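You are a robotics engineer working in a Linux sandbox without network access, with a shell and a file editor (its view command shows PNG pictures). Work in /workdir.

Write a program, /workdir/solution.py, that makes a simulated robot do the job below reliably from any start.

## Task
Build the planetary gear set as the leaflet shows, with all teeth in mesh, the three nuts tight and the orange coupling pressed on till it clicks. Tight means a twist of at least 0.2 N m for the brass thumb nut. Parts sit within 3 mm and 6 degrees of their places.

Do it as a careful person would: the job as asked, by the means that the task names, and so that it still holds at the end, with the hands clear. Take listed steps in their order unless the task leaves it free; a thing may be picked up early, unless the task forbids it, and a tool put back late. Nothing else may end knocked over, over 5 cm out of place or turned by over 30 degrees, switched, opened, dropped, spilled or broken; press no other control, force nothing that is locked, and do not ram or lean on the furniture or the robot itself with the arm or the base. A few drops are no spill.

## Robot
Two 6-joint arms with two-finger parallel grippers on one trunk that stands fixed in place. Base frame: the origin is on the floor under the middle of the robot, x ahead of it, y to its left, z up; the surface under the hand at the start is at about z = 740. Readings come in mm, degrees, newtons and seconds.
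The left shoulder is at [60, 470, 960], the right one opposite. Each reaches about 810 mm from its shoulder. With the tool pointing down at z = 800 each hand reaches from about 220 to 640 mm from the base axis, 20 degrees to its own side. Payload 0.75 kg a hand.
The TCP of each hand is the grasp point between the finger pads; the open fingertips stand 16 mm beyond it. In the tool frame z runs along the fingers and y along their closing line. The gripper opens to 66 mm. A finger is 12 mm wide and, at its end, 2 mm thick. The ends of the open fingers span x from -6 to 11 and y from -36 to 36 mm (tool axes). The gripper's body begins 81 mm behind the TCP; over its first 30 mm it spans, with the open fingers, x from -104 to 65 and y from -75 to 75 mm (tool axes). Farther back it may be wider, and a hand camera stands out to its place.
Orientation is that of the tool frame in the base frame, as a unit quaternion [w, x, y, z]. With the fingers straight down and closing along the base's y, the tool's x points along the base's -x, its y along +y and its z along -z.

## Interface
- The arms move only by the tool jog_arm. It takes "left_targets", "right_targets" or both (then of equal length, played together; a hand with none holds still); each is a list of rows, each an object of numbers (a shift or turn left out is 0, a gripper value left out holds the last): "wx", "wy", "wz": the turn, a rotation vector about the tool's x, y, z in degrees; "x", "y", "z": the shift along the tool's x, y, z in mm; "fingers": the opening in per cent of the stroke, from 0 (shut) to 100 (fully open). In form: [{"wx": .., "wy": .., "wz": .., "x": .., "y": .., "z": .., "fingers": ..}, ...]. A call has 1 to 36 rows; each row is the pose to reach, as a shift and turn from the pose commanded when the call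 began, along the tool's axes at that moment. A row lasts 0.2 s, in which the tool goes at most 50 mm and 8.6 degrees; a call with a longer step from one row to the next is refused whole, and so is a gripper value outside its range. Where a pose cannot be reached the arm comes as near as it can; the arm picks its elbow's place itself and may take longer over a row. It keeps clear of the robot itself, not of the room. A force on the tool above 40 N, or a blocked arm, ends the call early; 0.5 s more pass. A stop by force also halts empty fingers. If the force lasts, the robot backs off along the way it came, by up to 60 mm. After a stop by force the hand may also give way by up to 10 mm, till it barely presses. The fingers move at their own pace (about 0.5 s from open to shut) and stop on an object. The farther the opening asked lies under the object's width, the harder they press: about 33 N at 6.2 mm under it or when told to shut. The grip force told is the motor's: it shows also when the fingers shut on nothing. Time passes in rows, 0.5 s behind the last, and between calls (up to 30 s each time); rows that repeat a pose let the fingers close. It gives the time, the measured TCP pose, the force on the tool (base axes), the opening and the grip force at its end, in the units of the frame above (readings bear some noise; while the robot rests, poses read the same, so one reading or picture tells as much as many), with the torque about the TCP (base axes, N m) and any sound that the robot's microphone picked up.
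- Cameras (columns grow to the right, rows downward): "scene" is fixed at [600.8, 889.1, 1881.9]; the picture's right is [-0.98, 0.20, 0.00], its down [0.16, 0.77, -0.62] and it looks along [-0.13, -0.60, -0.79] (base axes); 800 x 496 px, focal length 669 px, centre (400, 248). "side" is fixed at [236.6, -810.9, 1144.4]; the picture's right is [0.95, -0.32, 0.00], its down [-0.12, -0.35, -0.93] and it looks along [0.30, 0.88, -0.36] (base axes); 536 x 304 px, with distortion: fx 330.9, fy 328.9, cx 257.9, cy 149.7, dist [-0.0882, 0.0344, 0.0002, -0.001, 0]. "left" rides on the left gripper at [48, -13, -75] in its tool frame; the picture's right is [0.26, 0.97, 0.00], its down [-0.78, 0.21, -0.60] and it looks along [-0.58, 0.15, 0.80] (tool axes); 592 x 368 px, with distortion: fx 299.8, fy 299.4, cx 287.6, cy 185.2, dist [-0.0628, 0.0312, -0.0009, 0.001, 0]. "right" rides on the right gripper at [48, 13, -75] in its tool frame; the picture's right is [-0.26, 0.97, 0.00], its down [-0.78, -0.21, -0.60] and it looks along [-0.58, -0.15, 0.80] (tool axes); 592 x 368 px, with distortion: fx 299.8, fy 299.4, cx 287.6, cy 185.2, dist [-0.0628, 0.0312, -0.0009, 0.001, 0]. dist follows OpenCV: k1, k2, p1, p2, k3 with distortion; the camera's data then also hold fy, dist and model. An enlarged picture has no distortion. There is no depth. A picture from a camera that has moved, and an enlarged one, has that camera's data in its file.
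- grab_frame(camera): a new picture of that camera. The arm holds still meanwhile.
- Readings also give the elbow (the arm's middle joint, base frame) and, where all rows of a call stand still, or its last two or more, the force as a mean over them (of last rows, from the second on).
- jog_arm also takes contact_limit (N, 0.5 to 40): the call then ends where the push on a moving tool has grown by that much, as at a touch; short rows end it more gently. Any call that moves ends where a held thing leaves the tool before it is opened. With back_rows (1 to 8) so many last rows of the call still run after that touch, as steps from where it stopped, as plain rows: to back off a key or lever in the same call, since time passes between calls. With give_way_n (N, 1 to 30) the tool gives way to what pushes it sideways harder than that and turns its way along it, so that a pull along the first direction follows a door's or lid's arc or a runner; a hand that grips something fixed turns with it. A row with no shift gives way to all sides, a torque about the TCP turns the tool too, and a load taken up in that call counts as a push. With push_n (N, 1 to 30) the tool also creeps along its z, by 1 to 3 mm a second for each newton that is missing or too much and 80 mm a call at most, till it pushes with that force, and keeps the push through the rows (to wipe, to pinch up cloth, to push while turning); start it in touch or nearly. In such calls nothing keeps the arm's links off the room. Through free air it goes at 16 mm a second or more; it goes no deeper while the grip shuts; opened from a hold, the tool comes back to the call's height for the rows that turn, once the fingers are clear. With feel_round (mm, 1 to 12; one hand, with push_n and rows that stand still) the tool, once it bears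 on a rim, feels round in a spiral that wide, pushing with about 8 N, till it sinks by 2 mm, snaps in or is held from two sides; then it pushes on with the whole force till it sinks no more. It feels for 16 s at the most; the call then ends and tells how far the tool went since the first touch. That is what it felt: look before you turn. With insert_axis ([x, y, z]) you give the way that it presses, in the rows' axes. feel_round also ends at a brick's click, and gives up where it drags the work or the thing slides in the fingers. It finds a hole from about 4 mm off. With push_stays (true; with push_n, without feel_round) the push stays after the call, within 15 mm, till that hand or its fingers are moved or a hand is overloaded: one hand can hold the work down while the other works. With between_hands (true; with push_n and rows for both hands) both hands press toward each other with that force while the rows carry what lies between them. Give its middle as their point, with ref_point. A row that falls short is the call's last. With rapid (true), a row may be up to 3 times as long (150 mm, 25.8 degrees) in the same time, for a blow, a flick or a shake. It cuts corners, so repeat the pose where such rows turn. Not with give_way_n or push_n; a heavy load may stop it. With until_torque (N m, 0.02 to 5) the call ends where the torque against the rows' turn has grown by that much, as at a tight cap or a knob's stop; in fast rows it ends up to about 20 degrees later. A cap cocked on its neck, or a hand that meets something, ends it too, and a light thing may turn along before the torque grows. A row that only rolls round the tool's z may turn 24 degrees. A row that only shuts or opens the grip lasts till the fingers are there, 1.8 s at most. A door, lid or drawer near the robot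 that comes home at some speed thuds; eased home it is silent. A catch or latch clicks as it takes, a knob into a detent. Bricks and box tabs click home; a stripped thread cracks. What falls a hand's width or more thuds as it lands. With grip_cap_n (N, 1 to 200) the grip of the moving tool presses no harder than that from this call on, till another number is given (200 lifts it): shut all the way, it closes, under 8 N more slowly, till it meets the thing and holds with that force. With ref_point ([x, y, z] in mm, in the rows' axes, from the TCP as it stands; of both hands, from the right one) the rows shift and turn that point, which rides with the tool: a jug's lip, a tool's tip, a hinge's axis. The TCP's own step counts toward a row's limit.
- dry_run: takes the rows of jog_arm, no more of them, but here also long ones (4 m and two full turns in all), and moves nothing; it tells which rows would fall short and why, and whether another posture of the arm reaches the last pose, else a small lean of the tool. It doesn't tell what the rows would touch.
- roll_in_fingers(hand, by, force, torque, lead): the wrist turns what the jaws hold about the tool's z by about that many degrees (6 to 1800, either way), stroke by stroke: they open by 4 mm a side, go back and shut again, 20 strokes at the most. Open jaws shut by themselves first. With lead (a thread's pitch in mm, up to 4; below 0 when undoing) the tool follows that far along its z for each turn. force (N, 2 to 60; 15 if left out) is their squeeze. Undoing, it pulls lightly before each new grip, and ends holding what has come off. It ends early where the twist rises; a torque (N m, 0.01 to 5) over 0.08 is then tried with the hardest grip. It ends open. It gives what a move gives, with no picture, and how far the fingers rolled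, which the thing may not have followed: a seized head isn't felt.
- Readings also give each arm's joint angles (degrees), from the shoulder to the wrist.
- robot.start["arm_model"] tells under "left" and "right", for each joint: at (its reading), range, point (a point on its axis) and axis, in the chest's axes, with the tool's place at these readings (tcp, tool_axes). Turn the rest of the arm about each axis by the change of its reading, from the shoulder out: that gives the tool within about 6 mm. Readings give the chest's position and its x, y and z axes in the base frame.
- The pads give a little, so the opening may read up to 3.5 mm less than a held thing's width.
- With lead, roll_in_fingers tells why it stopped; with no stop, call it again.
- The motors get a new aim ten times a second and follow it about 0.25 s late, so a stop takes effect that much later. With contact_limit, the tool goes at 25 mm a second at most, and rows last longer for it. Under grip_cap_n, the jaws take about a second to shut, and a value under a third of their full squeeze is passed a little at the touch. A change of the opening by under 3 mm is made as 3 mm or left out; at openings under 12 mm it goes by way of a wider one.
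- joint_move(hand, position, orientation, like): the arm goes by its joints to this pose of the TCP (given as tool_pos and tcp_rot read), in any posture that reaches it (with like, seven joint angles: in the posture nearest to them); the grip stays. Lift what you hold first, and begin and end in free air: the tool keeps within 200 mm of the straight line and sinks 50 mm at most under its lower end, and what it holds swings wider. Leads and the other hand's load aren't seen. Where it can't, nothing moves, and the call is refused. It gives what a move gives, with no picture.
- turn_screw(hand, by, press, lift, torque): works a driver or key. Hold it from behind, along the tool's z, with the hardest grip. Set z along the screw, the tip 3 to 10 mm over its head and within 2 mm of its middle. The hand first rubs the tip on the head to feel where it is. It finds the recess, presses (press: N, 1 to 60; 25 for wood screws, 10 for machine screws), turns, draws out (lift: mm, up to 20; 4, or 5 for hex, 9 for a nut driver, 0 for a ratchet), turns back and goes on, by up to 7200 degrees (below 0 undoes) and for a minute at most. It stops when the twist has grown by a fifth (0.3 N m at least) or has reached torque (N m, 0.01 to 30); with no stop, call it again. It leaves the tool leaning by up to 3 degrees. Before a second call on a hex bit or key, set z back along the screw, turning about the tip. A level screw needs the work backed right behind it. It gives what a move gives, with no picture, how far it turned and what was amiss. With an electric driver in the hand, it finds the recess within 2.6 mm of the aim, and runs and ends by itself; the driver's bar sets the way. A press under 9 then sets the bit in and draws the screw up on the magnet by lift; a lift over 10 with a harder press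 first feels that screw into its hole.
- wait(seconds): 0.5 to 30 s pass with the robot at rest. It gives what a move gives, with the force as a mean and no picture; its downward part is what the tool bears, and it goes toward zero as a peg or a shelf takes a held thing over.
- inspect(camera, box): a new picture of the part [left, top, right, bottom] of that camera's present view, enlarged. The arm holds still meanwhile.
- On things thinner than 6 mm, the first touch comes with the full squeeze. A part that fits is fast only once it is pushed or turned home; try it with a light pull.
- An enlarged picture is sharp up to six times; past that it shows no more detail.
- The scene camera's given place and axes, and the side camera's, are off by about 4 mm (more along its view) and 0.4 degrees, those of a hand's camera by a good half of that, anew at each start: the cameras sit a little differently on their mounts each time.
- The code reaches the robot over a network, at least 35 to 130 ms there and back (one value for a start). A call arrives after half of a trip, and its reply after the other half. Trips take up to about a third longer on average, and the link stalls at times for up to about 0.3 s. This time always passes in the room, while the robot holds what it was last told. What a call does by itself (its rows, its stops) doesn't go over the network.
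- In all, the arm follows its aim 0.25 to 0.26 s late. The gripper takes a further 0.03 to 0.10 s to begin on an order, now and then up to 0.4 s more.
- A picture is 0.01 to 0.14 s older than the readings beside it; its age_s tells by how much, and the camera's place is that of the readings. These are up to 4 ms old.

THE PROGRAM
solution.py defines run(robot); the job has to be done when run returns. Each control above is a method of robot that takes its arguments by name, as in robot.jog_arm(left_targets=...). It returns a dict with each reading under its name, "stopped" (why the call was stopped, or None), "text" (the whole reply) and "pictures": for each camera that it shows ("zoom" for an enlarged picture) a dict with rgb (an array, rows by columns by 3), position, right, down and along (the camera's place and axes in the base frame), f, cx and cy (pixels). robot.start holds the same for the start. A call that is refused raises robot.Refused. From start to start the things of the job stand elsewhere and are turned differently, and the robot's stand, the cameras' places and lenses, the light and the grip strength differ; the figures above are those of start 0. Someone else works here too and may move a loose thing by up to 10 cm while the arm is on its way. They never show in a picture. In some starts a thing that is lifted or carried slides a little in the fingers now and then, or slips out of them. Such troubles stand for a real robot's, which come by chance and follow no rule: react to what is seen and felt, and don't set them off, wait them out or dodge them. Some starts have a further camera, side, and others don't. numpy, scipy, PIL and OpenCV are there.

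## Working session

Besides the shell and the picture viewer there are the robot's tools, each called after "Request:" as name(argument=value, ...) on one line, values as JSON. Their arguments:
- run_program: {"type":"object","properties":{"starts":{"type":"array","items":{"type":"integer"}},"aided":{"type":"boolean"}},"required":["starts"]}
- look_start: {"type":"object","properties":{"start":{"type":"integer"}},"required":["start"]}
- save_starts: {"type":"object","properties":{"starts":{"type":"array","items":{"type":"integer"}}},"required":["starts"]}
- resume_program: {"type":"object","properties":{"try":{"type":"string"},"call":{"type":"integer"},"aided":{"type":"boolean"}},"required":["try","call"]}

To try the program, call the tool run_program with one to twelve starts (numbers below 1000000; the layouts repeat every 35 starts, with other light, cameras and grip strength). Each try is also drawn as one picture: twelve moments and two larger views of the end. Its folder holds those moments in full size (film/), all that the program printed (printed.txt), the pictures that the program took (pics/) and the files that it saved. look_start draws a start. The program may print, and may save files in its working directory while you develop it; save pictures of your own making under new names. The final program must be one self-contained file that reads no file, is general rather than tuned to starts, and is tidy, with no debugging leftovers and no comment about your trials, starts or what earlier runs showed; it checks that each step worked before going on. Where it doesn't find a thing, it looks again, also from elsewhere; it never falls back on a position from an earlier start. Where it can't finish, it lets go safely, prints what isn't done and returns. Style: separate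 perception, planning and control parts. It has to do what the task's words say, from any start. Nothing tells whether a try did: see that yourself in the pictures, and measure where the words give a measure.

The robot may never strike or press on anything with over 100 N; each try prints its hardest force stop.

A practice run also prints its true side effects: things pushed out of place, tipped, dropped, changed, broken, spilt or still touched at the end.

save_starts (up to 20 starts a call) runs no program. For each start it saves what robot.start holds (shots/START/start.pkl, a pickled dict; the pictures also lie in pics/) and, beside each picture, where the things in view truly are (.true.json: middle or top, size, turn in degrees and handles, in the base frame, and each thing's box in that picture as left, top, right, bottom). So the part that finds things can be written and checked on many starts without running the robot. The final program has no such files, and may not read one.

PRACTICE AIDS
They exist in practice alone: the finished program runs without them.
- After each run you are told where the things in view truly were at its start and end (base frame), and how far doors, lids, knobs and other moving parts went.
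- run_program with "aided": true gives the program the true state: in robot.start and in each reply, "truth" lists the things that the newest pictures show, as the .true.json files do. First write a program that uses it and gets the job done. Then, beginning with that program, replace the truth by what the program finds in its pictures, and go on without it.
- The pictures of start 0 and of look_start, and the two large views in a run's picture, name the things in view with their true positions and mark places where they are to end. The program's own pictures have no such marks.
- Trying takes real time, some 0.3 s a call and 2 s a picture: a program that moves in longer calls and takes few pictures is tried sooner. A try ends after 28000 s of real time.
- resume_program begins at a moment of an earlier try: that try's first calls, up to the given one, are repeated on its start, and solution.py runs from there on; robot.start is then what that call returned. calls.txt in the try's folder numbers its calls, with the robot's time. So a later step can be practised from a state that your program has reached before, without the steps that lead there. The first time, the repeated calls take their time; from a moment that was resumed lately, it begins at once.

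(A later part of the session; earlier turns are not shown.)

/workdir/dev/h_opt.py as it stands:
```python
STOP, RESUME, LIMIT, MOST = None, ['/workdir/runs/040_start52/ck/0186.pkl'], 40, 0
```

```bash
cd /workdir; cat src/i_plan.py; cat dev/mk.sh; ls dev; ps aux | grep python | head
```

```text
# ======================================================================== planning

Grasp = collections.namedtuple('Grasp', 'cost heading lean side')
Plan = collections.namedtuple('Plan', 'cost action arm thing grasp goal blockers ground', defaults=((), None))
LEANS = (0, 6, 12, 18, 24, 30, 36, 42, 46, 50, 54)
MOST_LOAD = 11.3                                    # N m; the shoulder lifts little more than this
TIGHTNESS = {7.0: 0.0, 4.0: 0.3, 2.0: 1.2, 0.7: 4.0, 0.0: math.inf}
WALLS = {HOUSING: 51.0, RING: 49.9}                 # what is too wide for the gripper is taken by its wall
EXTRA_MOVE = 3.0                                    # the cost of carrying a part once more


def cheapest(plans):
    return min((plan for plan in plans if plan and plan.cost < math.inf), key=lambda plan: plan.cost, default=None)


def reach_of(side, point):
    return np.linalg.norm((point - SHOULDERS[side])[..., :2], axis=-1)


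def viewpoint(model, point, distance, lean=0.0, swing=0.0, roll=0.0, bank=0.0):
    """A pose of the tool, as near to the wish as the arm allows, from which its camera sees a point over the fingertips."""
    heading = bearing_of(point - SHOULDERS[model.side])
    for farther, more, share in itertools.product((0, 40, 80, 140), range(0, 48 - int(lean), 4), (1.0, 0.7, 0.4)):
        rotation = about_z(heading + swing * share) @ about_x(bank * share) @ about_y(-lean - more) @ DOWN @ about_z(roll * share)
        eye = point - rotation @ unit([-0.36, 0, 0.93]) * (distance + farther)
        tool = pose(rotation, eye - rotation @ MOUNTS[model.side][:3, 3])
        if model.reaches(tool) and model.joints_for(tool)[2] > 26 and tool[2, 3] > TABLE + 115 and tool[0, 3] < 590:
            return tool
    return None


def survey_views(model, distance):
    """Poses from which an arm's camera looks down on its share of the table."""
    sign = np.sign(SHOULDERS[model.side][1])
    aims = [SHOULDERS[model.side] * [1, 1, 0] + polar(radius, sign * angle, TABLE)
            for radius in range(300, 800, 70) for angle in range(-70, 21, 10)]
    views = [viewpoint(model, aim, distance, -12, swing) for aim in aims if aim[0] > 250 for swing in (-35, 0, 35)]
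    return [view for view in views if view is not None]


def grasp_pose(kind, placed, heading, lean, side=0):
    """The tool's pose that holds a part at this pose; side tells which side of a wide part's wall is held."""
    rotation, slant = leaning(heading, lean), math.radians(lean)
    spot = polar(side * WALLS.get(kind, 0), heading + 90, kind.grip[1] + 3 * math.cos(slant) + 5 * math.sin(slant))
    pinch = Gripper.PINCH * [kind is not NUT, 1, 1]           # a nut is held on the wrist's axis
    tilt = aligning(UP, placed[:3, 2])
    return pose(tilt @ rotation, placed[:3, 3] + tilt @ (spot - rotation @ pinch))


def strain(model, tool, rise, weight):
    """How awkward it is for an arm to take a weight up and down by rise over this pose."""
    poses = tool, shifted(tool, UP * rise)
    if not all(model.reaches(each) for each in poses):
        return math.inf
    joints = np.array([model.joints_for(each) for each in poses])
    load = max(shoulder_load(model.side, each, weight) for each in joints)
    if load > MOST_LOAD:
        return math.inf
    return ((max(0.0, load - MOST_LOAD + 0.9) / 0.5) ** 2 + (max(0.0, 40 - joints[:, 2].min()) / 11) ** 2
            + (joints[0, 5] / 70) ** 2 + max(0.0, 30 - joints[:, 4].min()) / 10)


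def grasp_cost(model, kind, placed, grasp, rise, spare, obstacles, weight):
    tool = grasp_pose(kind, placed, *grasp[1:])
    cost = strain(model, tool, rise, weight)
    if cost < math.inf:
        cost += TIGHTNESS[Gripper(min(kind.grip[0] + spare, STROKE)).clearance(tool, obstacles)]
    return cost


def obstacles_round(bench, thing, placed, turning=False):
    """What the gripper must miss when it holds a thing at this pose, with the ears of a thing held by its wall."""
    points = np.vstack([bench.obstacles(thing), bench.table.clutter])
    points = points[np.linalg.norm(points[:, :2] - placed[:2, 3], axis=1) < 200]
    if thing.kind in WALLS and not turning:
        crown = thing.kind.shape.crown
        points = np.vstack([points, apply(placed, crown[np.linalg.norm(crown[:, :2], axis=1) > 57])])
    return points


def grasps(model, thing, lean, obstacles, weight):
    """The ways to take a thing with this lean, best first."""
    ahead, wide = bearing_of(thing.position - SHOULDERS[model.side]), thing.kind in WALLS
    ways = [Grasp(0.0, ahead + angle, lean, side) for angle in np.arange(-105, 106, 7.5 if wide else 15)
            for side in ((1, -1) if wide else (0,))]

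    def cost(way):
        failed = sum(side == model.side and abs(wrap(heading - way.heading)) < 12 for side, heading in thing.failures)
        return lean / 8 + 0.7 * failed + grasp_cost(model, thing.kind, thing.pose, way, 20, 12, obstacles, weight)

    return sorted(way for way in (way._replace(cost=cost(way)) for way in ways) if way.cost < math.inf)


def plan_move(arms, bench, thing, goals, mounting, leans=LEANS):
    """The best way for one of the arms to take a thing and set it at one of the goals; None if there is none."""
    kind, best = thing.kind, Plan(math.inf, 'mount' if mounting else 'carry', None, thing, None, None)
    rise = kind.catches[0] + 5 if mounting else 25
    here = obstacles_round(bench, thing, thing.pose)
    there = [obstacles_round(bench, thing, goal, not mounting) for goal in goals]
    for lean, arm in itertools.product(leans, arms):
        if lean / 8 >= best.cost or max(reach_of(arm.side, thing.position), min(reach_of(arm.side, goal[:3, 3]) for goal in goals)) > 810:
            continue
        takes = grasps(arm.model, thing, lean, here, kind.weight)
        for goal, obstacles in zip(goals, there) if takes else ():
            ahead = bearing_of(goal[:3, 3] - SHOULDERS[arm.side])
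            if kind.period and mounting:
                options = [(take, ahead + wrap(take.heading + yaw_of(goal) - yaw_of(thing.pose) - ahead, kind.period) + extra)
                           for take in takes for extra in (0, -kind.period, kind.period)]
            else:
                options = [(takes[0], ahead + angle) for angle in range(-105, 106, 15)]
            for take, heading in options:
                if take.cost < best.cost and abs(heading - ahead) < 110:
                    cost = take.cost + grasp_cost(arm.model, kind, goal, take._replace(heading=heading), rise, 6, obstacles, kind.weight)
                    if cost < best.cost:
                        placed = upright(goal[:3, 3], yaw_of(thing.pose) + heading - take.heading)
                        best = best._replace(cost=cost, arm=arm, grasp=take, goal=placed)
    return cheapest([best])


def plan_mounting(arms, bench, thing):
    """The best way to take a part straight to its place."""
    return plan_move(arms, bench, thing, bench.slots(thing.kind), True, (0,) if thing.kind is NUT else LEANS)


def price_of(blockers):
    return sum(EXTRA_MOVE * max(1.0, blocker.kind.weight / 2) for blocker in blockers)


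def with_blockers(plan, movable, *later):
    """The plan with those of the movable parts that are in its way or in that of the later plans."""
    moves, kind = [plan, *later], plan.thing.kind
    tools = [grasp_pose(kind, move.thing.pose, *move.grasp[1:]) for move in moves]
    tools += [move.goal @ inverse(move.thing.pose) @ tool for move, tool in zip(moves, tools)]
    gripper, landing = Gripper(min(kind.grip[0] + 12, STROKE)), apply(plan.goal, kind.shape.crown)
    blockers = [other for other in movable if min(gripper.clearance(tool, other.crown) for tool in tools) < 2
                or plan.action == 'carry' and gaps_to(landing, other.crown).min() < 10]
    swept = np.vstack([apply(tool, Gripper.UNDERSIDE * share) for tool in tools for share in np.linspace(0.2, 1, 5)])
    ground = np.vstack([landing, swept[swept[:, 2] < TABLE + 25 + max([other.kind.height for other in blockers], default=0)]])
    return plan._replace(cost=plan.cost + price_of(blockers), blockers=blockers, ground=ground)


def free_spots(bench, thing, costs_of, count, keep_off=()):
    """A few places on the table, well apart, with room for this thing and the fingers; the cheapest first."""
    radius = 0.8 * thing.kind.radius if thing.kind.period else thing.kind.radius
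    spots = TableMap.CELLS[::2, ::2][bench.table.room[::2, ::2] > 0.6 * radius + 24]
    middles = [other.position for other in bench.things if other is not thing]
    taken = np.vstack([bench.obstacles(thing), bench.table.clutter, middles, *keep_off])
    gaps = cKDTree(taken[:, :2]).query(spots[:, :2])[0] - thing.kind.radius
    cramped = (np.maximum(0, 45 - gaps) / 18) ** 2 + (np.maximum(0, 285 - spots[:, 0]) / 22) ** 2
    costs = np.where((gaps > 10) & (spots[:, 0] > 245), costs_of(spots) + cramped, math.inf)
    chosen = []
    while len(chosen) < count and len(spots) and costs.min() < math.inf:
        chosen.append(spots[costs.argmin()])
        costs[np.linalg.norm(spots - chosen[-1], axis=1) < 30] = math.inf
    return chosen


def stretch(side, kind, points):
    """A rough cost of handling a kind of part at these points."""
    reach = reach_of(side, points)
    return (np.maximum(0, reach - 570 + 18 * kind.weight) / 35) ** 2 + (np.maximum(0, 300 - reach) / 35) ** 2


def plan_relay(arms, builder, bench, thing, movable=()):
    """The best way to bring a part to a spot from which the builder mounts it well; the movable parts may have to make way."""
    others = [other for other in bench.things if other is not thing and other not in movable]
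    cleared, plans = bench.imagine(others + [thing]), []
    for arm in [arm for arm in arms if reach_of(arm.side, thing.position) < 810]:
        def costs_of(spots):
            least = min(reach_of(arm.side, thing.position) - 120, 640)
            crowding = sum(price_of([other]) * (np.linalg.norm(spots - other.position, axis=1) < other.kind.radius + thing.kind.radius + 15)
                           for other in movable)
            return (stretch(builder.side, thing.kind, spots) + stretch(arm.side, thing.kind, spots) + crowding
                    + (np.maximum(0, least - reach_of(arm.side, spots)) / 60) ** 2)

        for spot in free_spots(cleared, thing, costs_of, 4):
            first = plan_move([arm], cleared, thing, [upright(spot)], False)
            moved = first and Thing(thing.kind, first.goal)
            if second := first and plan_mounting([builder], bench.imagine(others + [moved]), moved):
                plans.append(with_blockers(first._replace(cost=first.cost + second.cost + EXTRA_MOVE), movable, second))
    return cheapest(plans)


def handover_spots(builder, bench):
    """The places at which both arms can lift the ring gear, if it is on the other arm's side."""
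    spots = TableMap.CELLS[::2, ::2][bench.table.room[::2, ::2] > 55]
    needed = any(ring.position[1] * SHOULDERS[builder.side][1] < 0 for ring in bench.loose(RING))
    return spots[needed & (np.maximum(reach_of('left', spots), reach_of('right', spots)) < 575)]


def handover_cost(gaps):
    """The cost of leaving only these gaps round the places at which the ring gear can be handed over."""
    return (np.maximum(0, RING.radius + 24 - gaps.max(-1)) / 5) ** 2 if gaps.size else 0.0


def plan_clearing(arms, builder, bench, thing, ground):
    """The best way to carry a part off some ground."""
    plans, handovers = [], handover_spots(builder, bench)
    for arm in [arm for arm in arms if reach_of(arm.side, thing.position) < 810]:
        def costs_of(spots):
            gaps = np.linalg.norm(spots[:, None] - handovers, axis=2) - thing.kind.radius
            crowding = handover_cost(np.minimum(gaps, gaps_to(bench.housing.crown, handovers))) * (thing.kind is not RING)
            return (stretch(arm.side, thing.kind, spots) + np.minimum(stretch(builder.side, thing.kind, spots), EXTRA_MOVE)
                    + np.minimum(crowding, 2 * EXTRA_MOVE) + np.linalg.norm(spots - thing.position, axis=1) / 400)

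        for spot in free_spots(bench, thing, costs_of, 3, [ground, [thing.position]]):
            if plan := plan_move([arm], bench, thing, [upright(spot)], False):
                plans.append(plan._replace(cost=plan.cost + costs_of(spot[None])[0]))
    return cheapest(plans)


def resting_place(model, bench, thing, hold):
    """A free place on the table for the part in an arm's fingers."""
    def costs_of(spots):
        return stretch(model.side, thing.kind, spots) + np.linalg.norm(spots - thing.position, axis=1) / 200

    def cost(placed):
        tool = placed @ inverse(hold)
        gap = Gripper(thing.kind.grip[0] + 10).clearance(tool, obstacles_round(bench, thing, placed, turning=True))
        return strain(model, tool, 25, thing.kind.weight) + TIGHTNESS[gap] + costs_of(placed[None, :3, 3])[0]

    places = [upright(spot, yaw) for spot in free_spots(bench, thing, costs_of, 8) for yaw in range(0, 360, 15)]
    return min(places, key=cost, default=None)


def housing_cost(side, placed):
    """How badly the housing stands for the arm that is to build in it."""
    farthest = reach_of(side, apply(placed, [[*stud, 0] for stud in STUDS])).max()
    return math.inf if farthest > 582 else (max(0.0, farthest - 545) / 14) ** 2


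def plan_drag(arm, bench, thing, cost_at, extra_cost):
    """The best way to draw a thing over the table toward an arm, with the parts that must make way first."""
    inward = bearing_of(SHOULDERS[arm.side] - thing.position)
    rim = thing.crown[ConvexHull(thing.crown[:, :2]).vertices]
    others = [(other, other.crown, gaps_to(rim, other.crown).min()) for other in bench.things if other is not thing
              and (not other.mounted or other is bench.housing) and other.gap_to(thing.position) < 420]
    around = obstacles_round(bench, thing, thing.pose)
    takes = [take for lean in LEANS for take in grasps(arm.model, thing, lean, around, 0.0)]
    plans = []
    for angle in range(-36, 37, 6) if takes else ():
        skews = [abs(wrap(take.heading + 90 * take.side - inward - angle)) * abs(take.side) for take in takes]
        cost, skew, take = min((take.cost + (skew / extra_cost) ** 2, skew, take) for take, skew in zip(takes, skews))
        for distance in range(20, 250, 10):
            shift = polar(distance, inward + angle)
            goal = shifted(thing.pose, shift)
            overhang = max(0.0, 45 - bench.table.room_at(apply(goal, 0.7 * thing.kind.bounds)).min()) / 15
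            total = cost + cost_at(goal) + distance / 60 + (angle / 25) ** 2 + overhang ** 2
            if total == math.inf or overhang >= 3 or total > min((plan.cost for plan in plans), default=math.inf):
                continue
            margin, blockers = 9 + skew * thing.kind.radius / 400, []
            for other, crown, gap in others:
                passing, final = gaps_to(np.vstack([rim, rim + shift]), crown).min(), gaps_to(rim + shift, crown).min()
                if passing < min(margin, gap - 0.5) or other.kind in LEAFLET and final < min(margin + 8, gap):
                    blockers.append(other)
            if all(other.kind in LEAFLET for other in blockers):
                widened = apply(thing.pose, thing.kind.shape.crown[::2] * (1 + margin / 55))
                ground = np.vstack([widened + shift * share for share in np.linspace(0, 1, 5)])
                plans.append(Plan(total + price_of(blockers), 'drag', arm, thing, take, goal, blockers, ground))
    return cheapest(plans)


def ways_to_take(arms, bench, thing):
    """Poses of the tool that could take a part if the housing and the other parts were out of the way."""
    fixed = bench.imagine([other for other in bench.things if other.kind is PARTS_BLOCK])
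    obstacles = obstacles_round(fixed, thing, thing.pose)
    return [grasp_pose(thing.kind, thing.pose, *way[1:]) for lean in LEANS for arm in arms
            for way in grasps(arm.model, thing, lean, obstacles, thing.kind.weight)]


def plan_housing(arms, builder, bench):
    """What it takes to make an arm the builder: a drag of the housing, which may be none, and its cost."""
    def cost_at(placed):
        cost = housing_cost(builder.side, placed)
        if cost < math.inf:
            built = apply(placed, outline)
            shut_in = sum(all(gripper.clearance(tool, built) < 4 for tool in tools) for gripper, tools in far if tools)
            cost += 15 * shut_in + handover_cost(gaps_to(apply(placed, HOUSING.shape.hulls[-1]), handovers))
        return cost

    housing, handovers = bench.housing, handover_spots(builder, bench)
    outline = np.vstack([kind.shape.crown[::3] + UP * kind.seat for kind in (HOUSING, COVER, SUN)])
    far = [(Gripper(thing.kind.grip[0] + 12), ways_to_take(arms, bench, thing)) for thing in bench.loose() if thing.kind is not RING
           and min(reach_of(arm.side, thing.position) for arm in arms) > 590 and thing.gap_to(housing.position) < 260]
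    stay = Plan(cost_at(housing.pose), None, builder, housing, None, housing.pose)
    return cheapest([stay, plan_drag(builder, bench, housing, lambda goal: 2 + cost_at(goal), 22)])


def choose_builder(arms, bench):
    def cost(arm):
        plan = plan_housing(arms, arm, bench)
        fetching = sum(min(stretch(arm.side, thing.kind, thing.position), EXTRA_MOVE) for thing in bench.loose())
        return fetching + (plan.cost if plan else 100 + reach_of(arm.side, bench.housing.position))

    return min(arms, key=cost)


def plan_slide(arms, builder, bench, thing):
    """The best way to draw a part that is too far to be lifted well toward one of the arms."""
    def cost_at(arm, goal):
        return stretch(arm.side, thing.kind, goal[:3, 3]) + 15 * (arm is not builder)

    if min(stretch(arm.side, thing.kind, thing.position) for arm in arms) < 5:
        return None
    return cheapest(plan_drag(arm, bench, thing, functools.partial(cost_at, arm), 60) for arm in arms)


def plan_part(arms, builder, bench, things):
    """The next step toward mounting one of these like parts; each way round is weighed only if the simpler ones are awkward."""
    plan = cheapest(plan_mounting(arms, bench, thing) for thing in things)
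    things = [plan.thing] if plan else things
    if not plan and things[0].kind is RING and (slide := plan_slide(arms, builder, bench, things[0])):
        return slide
    if not plan or plan.cost > EXTRA_MOVE + 2:
        plan = cheapest([plan] + [plan_relay(arms, builder, bench, thing) for thing in things])
    for thing in things if not plan or plan.cost > 3 * EXTRA_MOVE else ():
        movable = [other for other in bench.loose() if other is not thing]
        straight = plan_mounting(arms, bench.imagine([other for other in bench.things if other not in movable]), thing)
        plan = cheapest([plan, straight and with_blockers(straight, movable), plan_relay(arms, builder, bench, thing, movable)])
    return plan or cheapest(plan_slide(arms, builder, bench, thing) for thing in things)


def within_reach(model, tool, weight=0.0):
    """The pose itself, or one as much nearer to the shoulder or farther from the trunk as the arm needs."""
    inward = unit((SHOULDERS[model.side] - tool[:3, 3]) * [1, 1, 0])
    for _ in range(60):
        joints = model.joints_for(tool)
        if joints[2] > 22 and shoulder_load(model.side, joints, weight) < MOST_LOAD + 0.2:
            break
        tool = shifted(tool, 3 * inward)
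    return shifted(tool, [max(0.0, -trunk_gap(chain(model.side, joints)[0])), 0, 0])


def hover_pose(model, tool, rise, obstacles):
    """A pose at least rise over the tool's, at which the fingers can open all the way."""
    for extra in range(0, 120, 10):
        hover = within_reach(model, shifted(tool, UP * (rise + extra)))
        if Gripper(STROKE).clearance(hover, obstacles) >= 7:
            break
    return hover


def least_height(tool, load, obstacles):
    """How high the tool must be for the points of load, given in its frame, to pass over the obstacles."""
    points = apply(tool, load)
    under = np.linalg.norm(points[:, None, :2] - obstacles[:, :2], axis=2) < 48
    tops = np.where(under, obstacles[:, 2], TABLE).max(1, initial=TABLE + 10)
    return tool[2, 3] + np.max(tops + 18 - points[:, 2])


def route(model, start, goal, bench, held, hold):
    """A path from start to goal, over the things on the table and in front of what stands behind them."""
    load, weight = Gripper.UNDERSIDE, held.kind.weight if held else 0.0
    if held:
        load = np.vstack([load, apply(hold, held.kind.bounds)])
    leave, arrive, clutter = start, goal, bench.table.clutter
    if len(clutter):
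        width = 60 + (2 * held.kind.radius if held else 0)
        gaps, nearest = cKDTree(clutter[:, :2]).query(np.linspace(start[:2, 3], goal[:2, 3], 25))
        if gaps.min() < min(width + 30, gaps[0] - 5, gaps[-1] - 5):
            front = clutter[nearest, 0].min() - width
            leave, arrive = (shifted(end, [min(0.0, front - end[0, 3]), 0, 0]) for end in (start, goal))
    first, last = model.joints_for(leave), model.joints_for(arrive)
    count = math.ceil(max(np.max(np.abs(last - first) / [4, 4, 5, 5, 5, 6]), np.linalg.norm(arrive[:3, 3] - leave[:3, 3]) / 28)) + 1
    across = [pose(model.tool(first + (last - first) * share)[:3, :3], leave[:3, 3] + (arrive - leave)[:3, 3] * share)
              for share in 0.5 - 0.5 * np.cos(np.pi * np.arange(1, count + 1) / count)]
    level = between(start, leave) + across + between(arrive, goal)
    obstacles = bench.obstacles(held)[::3]
    floor = max(least_height(within_reach(model, tool, weight), load, obstacles) for tool in [start] + level)
    up, *level = (within_reach(model, shifted(tool, UP * max(0.0, floor - tool[2, 3])), weight) for tool in [start] + level)
    near = between(goal, level[-1], 5.0)[0]
    return between(start, up, 22) + level + between(level[-1], near, 18) + between(near, goal, 2.0)
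#!/bin/bash
# mk.sh STOP RESUME ; env LIMIT (real s), MOST (mishaps)
cd /workdir; echo "STOP, RESUME, LIMIT, MOST = ${1:-None}, ${2:-None}, ${LIMIT:-1500}, ${MOST:-4}" > dev/h_opt.py; dev/build.sh h_state.py h_opt.py h_main.py $3
b.py
base0.py
build.sh
cal.py
core.py
ed.py
fc.py
fitcore.py
h_collect.py
h_common.py
h_main.py
h_opt.py
h_phys.py
h_state.py
hous.py
hous_fit.pkl
hous_fit2.pkl
keep.py
keep2.py
keep3.py
kin0.py
lg
lib.py
lib_old.py
lint.py
meas.pkl
meas.py
mk.sh
montage.py
off.py
p1.py
p_keep.py
ph.py
ph2.py
ph3.py
ph4.py
plan_view.py
plansim.py
plot.py
pp.py
r1.py
r10.py
r2.py
r3.py
r4.py
r5.py
r6.py
r6a.py
r7.py
r8.py
r8a.py
r9.py
replay.py
s1.py
sheet.py
show.py
stats.py
stitch.py
t.py
t1.py
t2.py
t3.py
t4.py
t5.py
t6.py
tile.py
tools.py
agent     8728  0.0  0.0   4320  2628 ?        S    06:15   0:00 grep python
```

```bash
cd /workdir; cat src/h_bench.py src/g_find.py
```

```text
class Bench:
    """What is known about the things on the table, and how pictures keep it up to date."""

    TURNING = (CARRIER, PIN, BUSH, PLANET, CARRIER_TOP)

    def __init__(self, models):
        self.calibration = Calibration(models)
        self.housing, self.things, self.table = None, [], TableMap()
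        self.lost = []                              # the parts that went missing, each where it was last known

    def place_housing(self, roughly):
        """Takes note of a new place of the housing."""
        self.calibration.housing_moved(roughly)
        if not self.housing:
            self.housing = Thing(HOUSING, self.calibration.housing)
            self.housing.mounted = True
            self.things.append(self.housing)
        self.move_group(self.mounted(), self.housing, self.calibration.housing)

    def learn(self, picture, fit):
        """Takes a measurement of the housing into the calibration."""
        self.calibration.add(picture.model, picture.joints, inverse(picture.camera) @ fit.pose, fit.information)
        self.move_group(self.mounted(), self.housing, self.calibration.housing)

    def lose(self, thing):
        self.things.remove(thing)
        self.lost.append(thing)

    def set_mounted(self, thing):
        thing.mounted = True
        if len(self.mounted(thing.kind)) == thing.kind.count:
            self.things = [other for other in self.things if other.mounted or other.kind is not thing.kind]

    def in_housing(self, thing):
        return thing.position[2] > TABLE + 20 and np.linalg.norm((thing.position - self.housing.position)[:2]) < 80

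    def add(self, new):
        """Takes in a thing that was found; it replaces what was thought to stand in its place."""
        def stays(thing):
            if PARTS_BLOCK in (thing.kind, new.kind):
                return thing.kind is not new.kind
            return thing.mounted or min(map(thing.gap_to, new.crown[::3])) > 2.5

        self.things = list(filter(stays, self.things)) + [new]

    def imagine(self, things):
        """This bench with other things on it, for planning."""
        bench = copy.copy(self)
        bench.things = things
        return bench

    def loose(self, kind=None):
        return [thing for thing in self.things if not thing.mounted and thing.kind in ([kind] if kind else LEAFLET)]

    def missing(self):
        return [kind for kind in LEAFLET + [PARTS_BLOCK] if sum(thing.kind is kind for thing in self.things) < kind.count]

    def mounted(self, *kinds):
        return [thing for thing in self.things if thing.mounted and (not kinds or thing.kind in kinds)]

    def obstacles(self, *but):
        return np.vstack([thing.crown for thing in self.things if thing not in but] + [np.zeros((0, 3))])

    def hiders(self, *but, near=None):
        return [(thing.kind.shape, thing.pose) for thing in self.things if thing not in but
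                and (near is None or np.linalg.norm(thing.position[:2] - near[:2]) < 80 + thing.kind.radius)]

    def meshing_yaw(self, kind):
        """The turn at which a gear's teeth mesh as the carrier stands; the ring gear has a tooth in line with each stud."""
        housing = yaw_of(self.housing.pose)
        return housing + (4 if kind is SUN else -2) * (yaw_of(self.mounted(CARRIER)[0].pose) - housing)

    def slots(self, kind):
        """The free places in the housing for this kind of part."""
        if kind is PIN:
            carrier = self.mounted(CARRIER)[0]
            spots = [(apply(carrier.pose, [*hole, 22]), carrier) for hole in PIN_HOLES]
        elif kind in (BUSH, PLANET):
            spots = [(apply(pin.pose, [0, 0, pin.kind.height]), pin) for pin in self.mounted(PIN if kind is BUSH else BUSH)]
        elif kind is NUT:
            spots = [(apply(self.housing.pose, [*stud, 101]), self.housing) for stud in STUDS]
        else:
            base = {SUN: CARRIER, CARRIER_TOP: CARRIER, SMALL_BEARING: SUN, COUPLING: SUN}.get(kind, HOUSING)
            spots = [(apply(thing.pose, [0, 0, thing.kind.height]), thing) for thing in self.mounted(base)]
        yaw = self.meshing_yaw(kind) if kind.teeth else yaw_of(spots[0][1].pose) + (60 if kind is CARRIER else 0)
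        return [upright([x, y, self.housing.position[2] + kind.seat], yaw) for (x, y, _), _ in spots
                if all(math.hypot(x - other.position[0], y - other.position[1]) > 12 for other in self.mounted(kind))]

    def slot_near(self, kind, goal):
        """The free place that is nearest to a goal, turned as nearly like the goal as the part allows."""
        slot = min(self.slots(kind), key=lambda slot: np.linalg.norm((slot - goal)[:3, 3]))
        yaw = yaw_of(goal) + (wrap(yaw_of(slot) - yaw_of(goal), kind.pitch) if kind.pitch else 0)
        return pose(aligning(UP, self.housing.pose[:3, 2]) @ about_z(yaw), slot[:3, 3])

    def move_group(self, group, lead, placed):
        change = twist_pose(pose_twist(placed @ inverse(lead.pose)))
        for thing in group:
            thing.pose = change @ thing.pose

    def fit_group(self, picture, group, lead, prior, spread, reaches):
        shape = Shape()
        for thing in group:
            relative = inverse(lead.pose) @ thing.pose
            shape.include(thing.kind.shape, upright(relative[:3, 3], yaw_of(relative)))
        hiders = self.hiders(*group, near=lead.position)
        return picture.refine(shape, lead.pose, looseness(spread), hiders, prior, reaches)

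    def see_assembly(self, picture, learn=False):
        """Sets the housing, with all that is in it, to where this picture shows it; then finds the carrier's turn."""
        fixed = [thing for thing in self.mounted() if thing.kind not in self.TURNING]
        self.move_group(self.mounted(), self.housing, self.calibration.housing)
        fit = self.fit_group(picture, fixed, self.housing, None, (1, 1, 0.7, 0.15, 0.15, 0.4), (2.5, 1.5, 0.8, 0.5, 0.3))
        if learn and fit.score > 0.5 and fit.count > 120:
            self.learn(picture, fit)
        if fit.score > 0.3:
            self.move_group(self.mounted(), self.housing, fit.pose)
        if self.mounted(CARRIER) and not self.mounted(COVER):
            self.see_carrier(picture)
        return fit

    def see_carrier(self, picture):
        group, carrier = self.mounted(*self.TURNING), self.mounted(CARRIER)[0]
        centred = self.housing.pose @ upright([0, 0, CARRIER.seat], yaw_of(inverse(self.housing.pose) @ carrier.pose))
        fit = self.fit_group(picture, group, carrier, centred, (0.2, 0.2, 0.3, 0.3, 0.3, 3), (2.5, 1.5, 0.8, 0.5, 0.3))
        if fit.score > 0.3:
            self.move_group(group, carrier, fit.pose)
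        return fit

    def see_mounted(self, picture, thing, expected):
        """Fits a part near its place in the housing; it may still stand too high, or ride on one side."""
        kind, hiders = thing.kind, self.hiders(thing, near=expected[:3, 3])
        starts = [thing.pose] + [shifted(expected, UP * height) for height in np.arange(0, kind.catches[0] + 5, 2.0)]
        if kind is CARRIER_TOP:
            starts += [expected @ pose(turn(polar(8.5, angle + 30)), 3.7 * UP) for angle in range(0, 360, 60)]
        fits = [picture.refine(kind.shape, start, looseness((0.7, 0.7, 2, 2, 2, 5)), hiders) for start in starts]
        return picture.turn_to_teeth(kind, max(fits, key=merit_of), hiders)

    def fit_standing(self, picture, kind, guess, reach, turns, but=None):
        """Fits a thing that stands within reach of the guess: on the table, or askew on the parts block."""
        hiders, grain = self.hiders(but, near=guess[:3, 3]), 2.0 if kind.period else 1.0
        guesses = [guess @ pose(about_z(angle)) for angle in turns]
        fits = []
        for start in picture.slide(kind.shape, guesses, reach, hiders, keep=4, grain=grain):
            flat = upright([*start[:2, 3], TABLE], yaw_of(start))
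            fits.append(picture.refine(kind.shape, start, looseness((5, 5, 0.5, 0.15, 0.15, 5)), hiders, flat, (2, 1.2, 0.8, 0.5, 0.3, 0.3)))
            if kind in LEAFLET and any(thing.kind is PARTS_BLOCK and thing.gap_to(start[:3, 3]) < kind.radius for thing in self.things):
                spread = (5, 5, 3, 6, 6, 5) if kind.radius > 25 else (5, 5, 3, 0.5, 0.5, 5)
                fit = picture.refine(kind.shape, start, looseness(spread), hiders, flat, (4, 3, 2, 1.5, 1.2, 0.8, 0.5, 0.3, 0.3))
                fits.append(fit._replace(score=fit.score - 0.03))
        return max(fits, key=merit_of, default=Fit(guess, 0.0, 0, np.zeros((6, 6))))

    def see_loose(self, picture, thing):
        """Fits a part near the place where it was last seen."""
        if self.in_housing(thing):
            self.see_assembly(picture)
            return self.see_mounted(picture, thing, self.slot_near(thing.kind, thing.pose))
        return self.fit_standing(picture, thing.kind, thing.pose, 14, (-6, -3, 0, 3, 6) if thing.kind.period else (0,), thing)

    def see_held(self, picture, thing, hold):
        """Fits the part in the fingers; hold is its pose in the tool's frame as last known."""
        pinch, hiders = picture.tool @ pose(position=Gripper.PINCH), self.hiders(thing, near=(picture.tool @ hold)[:3, 3])
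        fits = []
        for slide, tip in ((0, 0), (0, 6), (0, -6), (-3, 0), (3, 0), (0, 12), (0, -12), (-3, 8), (-3, -8), (3, 8), (3, -8)):
            expected = pinch @ pose(about_y(tip), [0, 0, slide]) @ inverse(pinch) @ picture.tool @ hold
            fits.append(picture.refine(thing.kind.shape, expected, looseness((1.5, 1, 1.5, 1.5, 2.5, 2), expected, pinch),
                                       hiders, reaches=(2.5, 1.8, 1.2, 0.8, 0.5, 0.3, 0.3)))
            if fits[-1].score > 0.65:
                break
        return picture.turn_to_teeth(thing.kind, max(fits, key=merit_of), hiders)


def disc(radius):
    return cv2.getStructuringElement(cv2.MORPH_ELLIPSE, (2 * int(radius) + 1,) * 2)


def depth_in(mask):
    return cv2.distanceTransform(mask.astype(np.uint8), cv2.DIST_L2, 3)


def in_work_area(points):
    reach = np.min([np.linalg.norm((points - shoulder)[..., :2], axis=-1) for shoulder in SHOULDERS.values()], axis=0)
    return (points[..., 0] > 190) & (reach < 790) & (np.abs(points[..., 1]) < 680)


def patches_in(picture, mask):
    """The connected patches of a mask, with their places and sizes on the table; largest first."""
    count, labels, stats, _ = cv2.connectedComponentsWithStats(mask.astype(np.uint8))
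    found = []
    for label, (left, top, width, height, area) in enumerate(stats[1:count], 1):
        spot = picture.on_level((left + width / 2, top + height / 2), TABLE + 10)
        scale = picture.scale(spot)
        if area >= 12 and in_work_area(spot):
            found.append(Patch(area / scale ** 2, spot, math.hypot(width, height) / scale / 2, labels == label, True))
    return sorted(found, key=lambda patch: -patch.area)


def strange_patches(picture, known):
    """The patches on the table, of a part's size, that none of the known things accounts for."""
    blocks = [thing for thing in known if thing.kind is PARTS_BLOCK]
    on_block = np.zeros(picture.odd.shape, np.uint8)
    for block in blocks:
        cv2.fillConvexPoly(on_block, picture.hull_of(block.crown), 1)
    on_block = (on_block > 0) & (depth_in(picture.hue[..., 0] > -0.33) > 1.5)
    explained = picture.covered(blocks, 5.0) & ~on_block | picture.covered([thing for thing in known if thing not in blocks], 5.0)
    mask = (picture.odd & ~explained & (picture.view_depth > 0)).astype(np.uint8)
    mask = cv2.morphologyEx(cv2.morphologyEx(mask, cv2.MORPH_CLOSE, disc(2)), cv2.MORPH_OPEN, disc(1)) > 0
    width = 36 * picture.scale(picture.on_level(picture.size * [0.5, 0.3], TABLE))
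    bulk = mask & (depth_in(depth_in(mask) < width) < 1.5 * width)
    found = []
    for patch in patches_in(picture, bulk) + patches_in(picture, mask & ~bulk):
        rim = cv2.dilate(patch.mask.astype(np.uint8), disc(4)) > patch.mask
        whole = picture.view_depth[rim].min() > 0
        free = (~picture.odd | explained)[rim].mean()
        least = 1200 if not whole else 110 if explained[rim].mean() > 0.15 else 35
        if patch.area > least and patch.radius < 160 and free > 0.45:
            found.append(patch._replace(radius=patch.radius + (0 if whole else 40), whole=whole))
    return sorted(found, key=lambda patch: -patch.area)


def green_patches(picture):
    green = (picture.hue[..., 0] < -0.28) & (picture.hue[..., 1] < 0.36) & ~picture.fingers
    return [patch for patch in patches_in(picture, cv2.morphologyEx(green.astype(np.uint8), cv2.MORPH_OPEN, disc(1)))
            if patch.area > 2500]


def fit_housing(picture, guess, reach, turns=range(0, 360, 5)):
    """The housing in a picture whose camera's place may be off by centimetres and degrees."""
    def settle(start):
        return picture.refine(HOUSING.shape, start, looseness((20, 20, 20, 5, 5, 10)), reaches=(7, 5, 4, 3, 2, 1.5, 1, 0.5, 0.3))

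    starts = picture.slide(HOUSING.shape, [guess @ pose(about_z(angle)) for angle in turns], reach, keep=5, grain=2.5)
    fit = max(map(settle, starts or [guess]), key=merit_of)
    return max((settle(fit.pose @ pose(about_z(angle))) for angle in ((0, 120, 240) if len(turns) > 20 else (0,))), key=merit_of)


def likely_kinds(patch, missing):
    """The kinds of thing that a patch may be, by its size; one that runs out of the picture must be large and still sought."""
    kinds = LEAFLET + [PARTS_BLOCK] if patch.whole else [kind for kind in missing if kind.radius > 35]
    return [kind for kind in kinds if 0.2 * kind.radius ** 2 < patch.area < 14 * kind.radius * (kind.radius + kind.height)]


def identify(bench, wide, close, patch, kinds):
    """The largest kind of thing whose shape and hue fit a patch of the wide picture in the closer picture."""
    best, found = 0.0, None
    for kind in kinds:
        spot = close.on_level(close.pixels(patch.spot), TABLE + kind.height / 2)
        reach = max(0.6 * patch.radius, 0.8 * kind.radius - 0.5 * patch.radius) + 6
        fit = bench.fit_standing(close, kind, upright([*spot[:2], TABLE]), min(reach, 90), range(0, kind.period or 1, 4))
        thing = Thing(kind, fit.pose)
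        hue = np.median(close.sample(close.hue, apply(fit.pose, kind.shape.faces)), axis=0)
        score = fit.score - max(0.0, np.linalg.norm(hue - kind.hue) - 0.2)
        if score < 0.47 or fit.count < 0.5 * len(kind.shape.points) or score ** 3 * fit.count * kind.radius < best:
            continue
        body, near = wide.covered([thing], 0.0), wide.covered([thing], 4.0)
        round_it = wide.covered([thing], 12.0) & ~near & ~wide.covered(bench.things, 3.0) & (wide.view_depth > 0)
        if near[patch.mask].mean() > 0.3 and wide.odd[body].mean() > 0.45 and wide.odd[round_it].sum() <= 0.6 * round_it.sum():
            best, found = score ** 3 * fit.count * kind.radius, thing
    return found


class TableMap:
    """Where the table is bare, where it has been searched, and what stands behind the parts."""

    CELL = 5.0
    CELLS = np.stack(np.meshgrid(np.arange(150, 880, CELL), np.arange(-720, 740, CELL), TABLE, indexing='ij'), -1)[:, :, 0]
    SIZE = CELLS.shape[:2]
    WORK_AREA = in_work_area(CELLS) & (CELLS[..., 0] > 215) & (CELLS[..., 0] < 780) & (np.abs(CELLS[..., 1] - 30) < 620)

    def __init__(self):
        self.votes, self.room, self.clutter = np.zeros(self.SIZE, int), np.zeros(self.SIZE), np.zeros((0, 3))
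        self.seen = np.zeros(self.SIZE, bool)
        self.search_anew()

    def search_anew(self):
        self.looks, self.searched = np.zeros(self.SIZE, int), np.zeros(self.SIZE, bool)
        self.dismissed = []                         # the patches that turned out to be no part

    def was_dismissed(self, patch):
        return sum(np.linalg.norm(patch.spot - old.spot) < 8 + 0.3 * old.radius and patch.area < 2 * old.area
                   and old.area < 2 * patch.area for old in self.dismissed) > 1

    def would_search(self, picture, camera):
        """The cells that a picture like this one shows well from another place of the camera."""
        distance = np.linalg.norm(self.CELLS - camera[:3, 3], axis=2)
        return ((picture.sample(picture.view_depth, self.CELLS, camera) * distance / picture.f > 28)
                & (distance < 1.6 * (camera[2, 3] - TABLE)))

    def note(self, picture, known):
        shown = self.would_search(picture, picture.camera)
        unhidden = picture.sample((picture.view_depth > 0) & ~picture.covered(known, 4.0), self.CELLS)
        self.looks += shown
        self.searched |= shown & unhidden
        self.seen |= self.searched
        self.votes += unhidden * np.where(picture.sample(depth_in(~picture.odd) > 2, self.CELLS), 3, -2)

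    def conclude(self, known):
        """Works out the room that each cell has on the table, and takes what stands behind it for tall."""
        top = self.votes > 0
        for thing in known:
            top |= np.linalg.norm(self.CELLS[..., :2] - thing.position[:2], axis=2) < min(thing.kind.radius, 70) + 12
            top[self.index(thing.crown)] = True
        top = cv2.morphologyEx(cv2.morphologyEx(top.astype(np.uint8), cv2.MORPH_CLOSE, disc(2)), cv2.MORPH_OPEN, disc(3))
        labels = cv2.connectedComponents(top)[1]
        top = labels == labels[self.index(known[0].position)]
        top |= cv2.morphologyEx((~top).astype(np.uint8), cv2.MORPH_OPEN, disc(5)) == 0
        self.room = depth_in(np.pad(top[1:-1, 1:-1], 1)) * self.CELL
        self.room *= gaps_to(np.vstack([thing.bounds for thing in known]), self.CELLS) < 170
        depth = depth_in(~top) * self.CELL
        behind = (np.cumsum(top, axis=0) > 30) & (depth > 0) & (depth < 130) & (self.seen | (self.CELLS[..., 0] > 620))
        _, labels, stats, _ = cv2.connectedComponentsWithStats(behind.astype(np.uint8))
        leaflet = np.abs(stats[labels, cv2.CC_STAT_WIDTH] * self.CELL - 450) < 110      # it leans back on its stand
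        points = self.CELLS + UP * np.minimum(np.where(leaflet, 20 + 1.8 * depth, 135 + depth), 270)[..., None]
        self.clutter = points[::2, ::2][behind[::2, ::2]]

    def keep_off(self, point):
        self.room = np.minimum(self.room, np.linalg.norm(self.CELLS[..., :2] - point[:2], axis=2))

    def index(self, points):
        cells = np.round((points[..., :2] - self.CELLS[0, 0, :2]) / self.CELL).astype(int)
        return tuple(np.clip(cells, 0, np.array(self.SIZE) - 1).T)

    def room_at(self, points):
        return self.room[self.index(points)]
```

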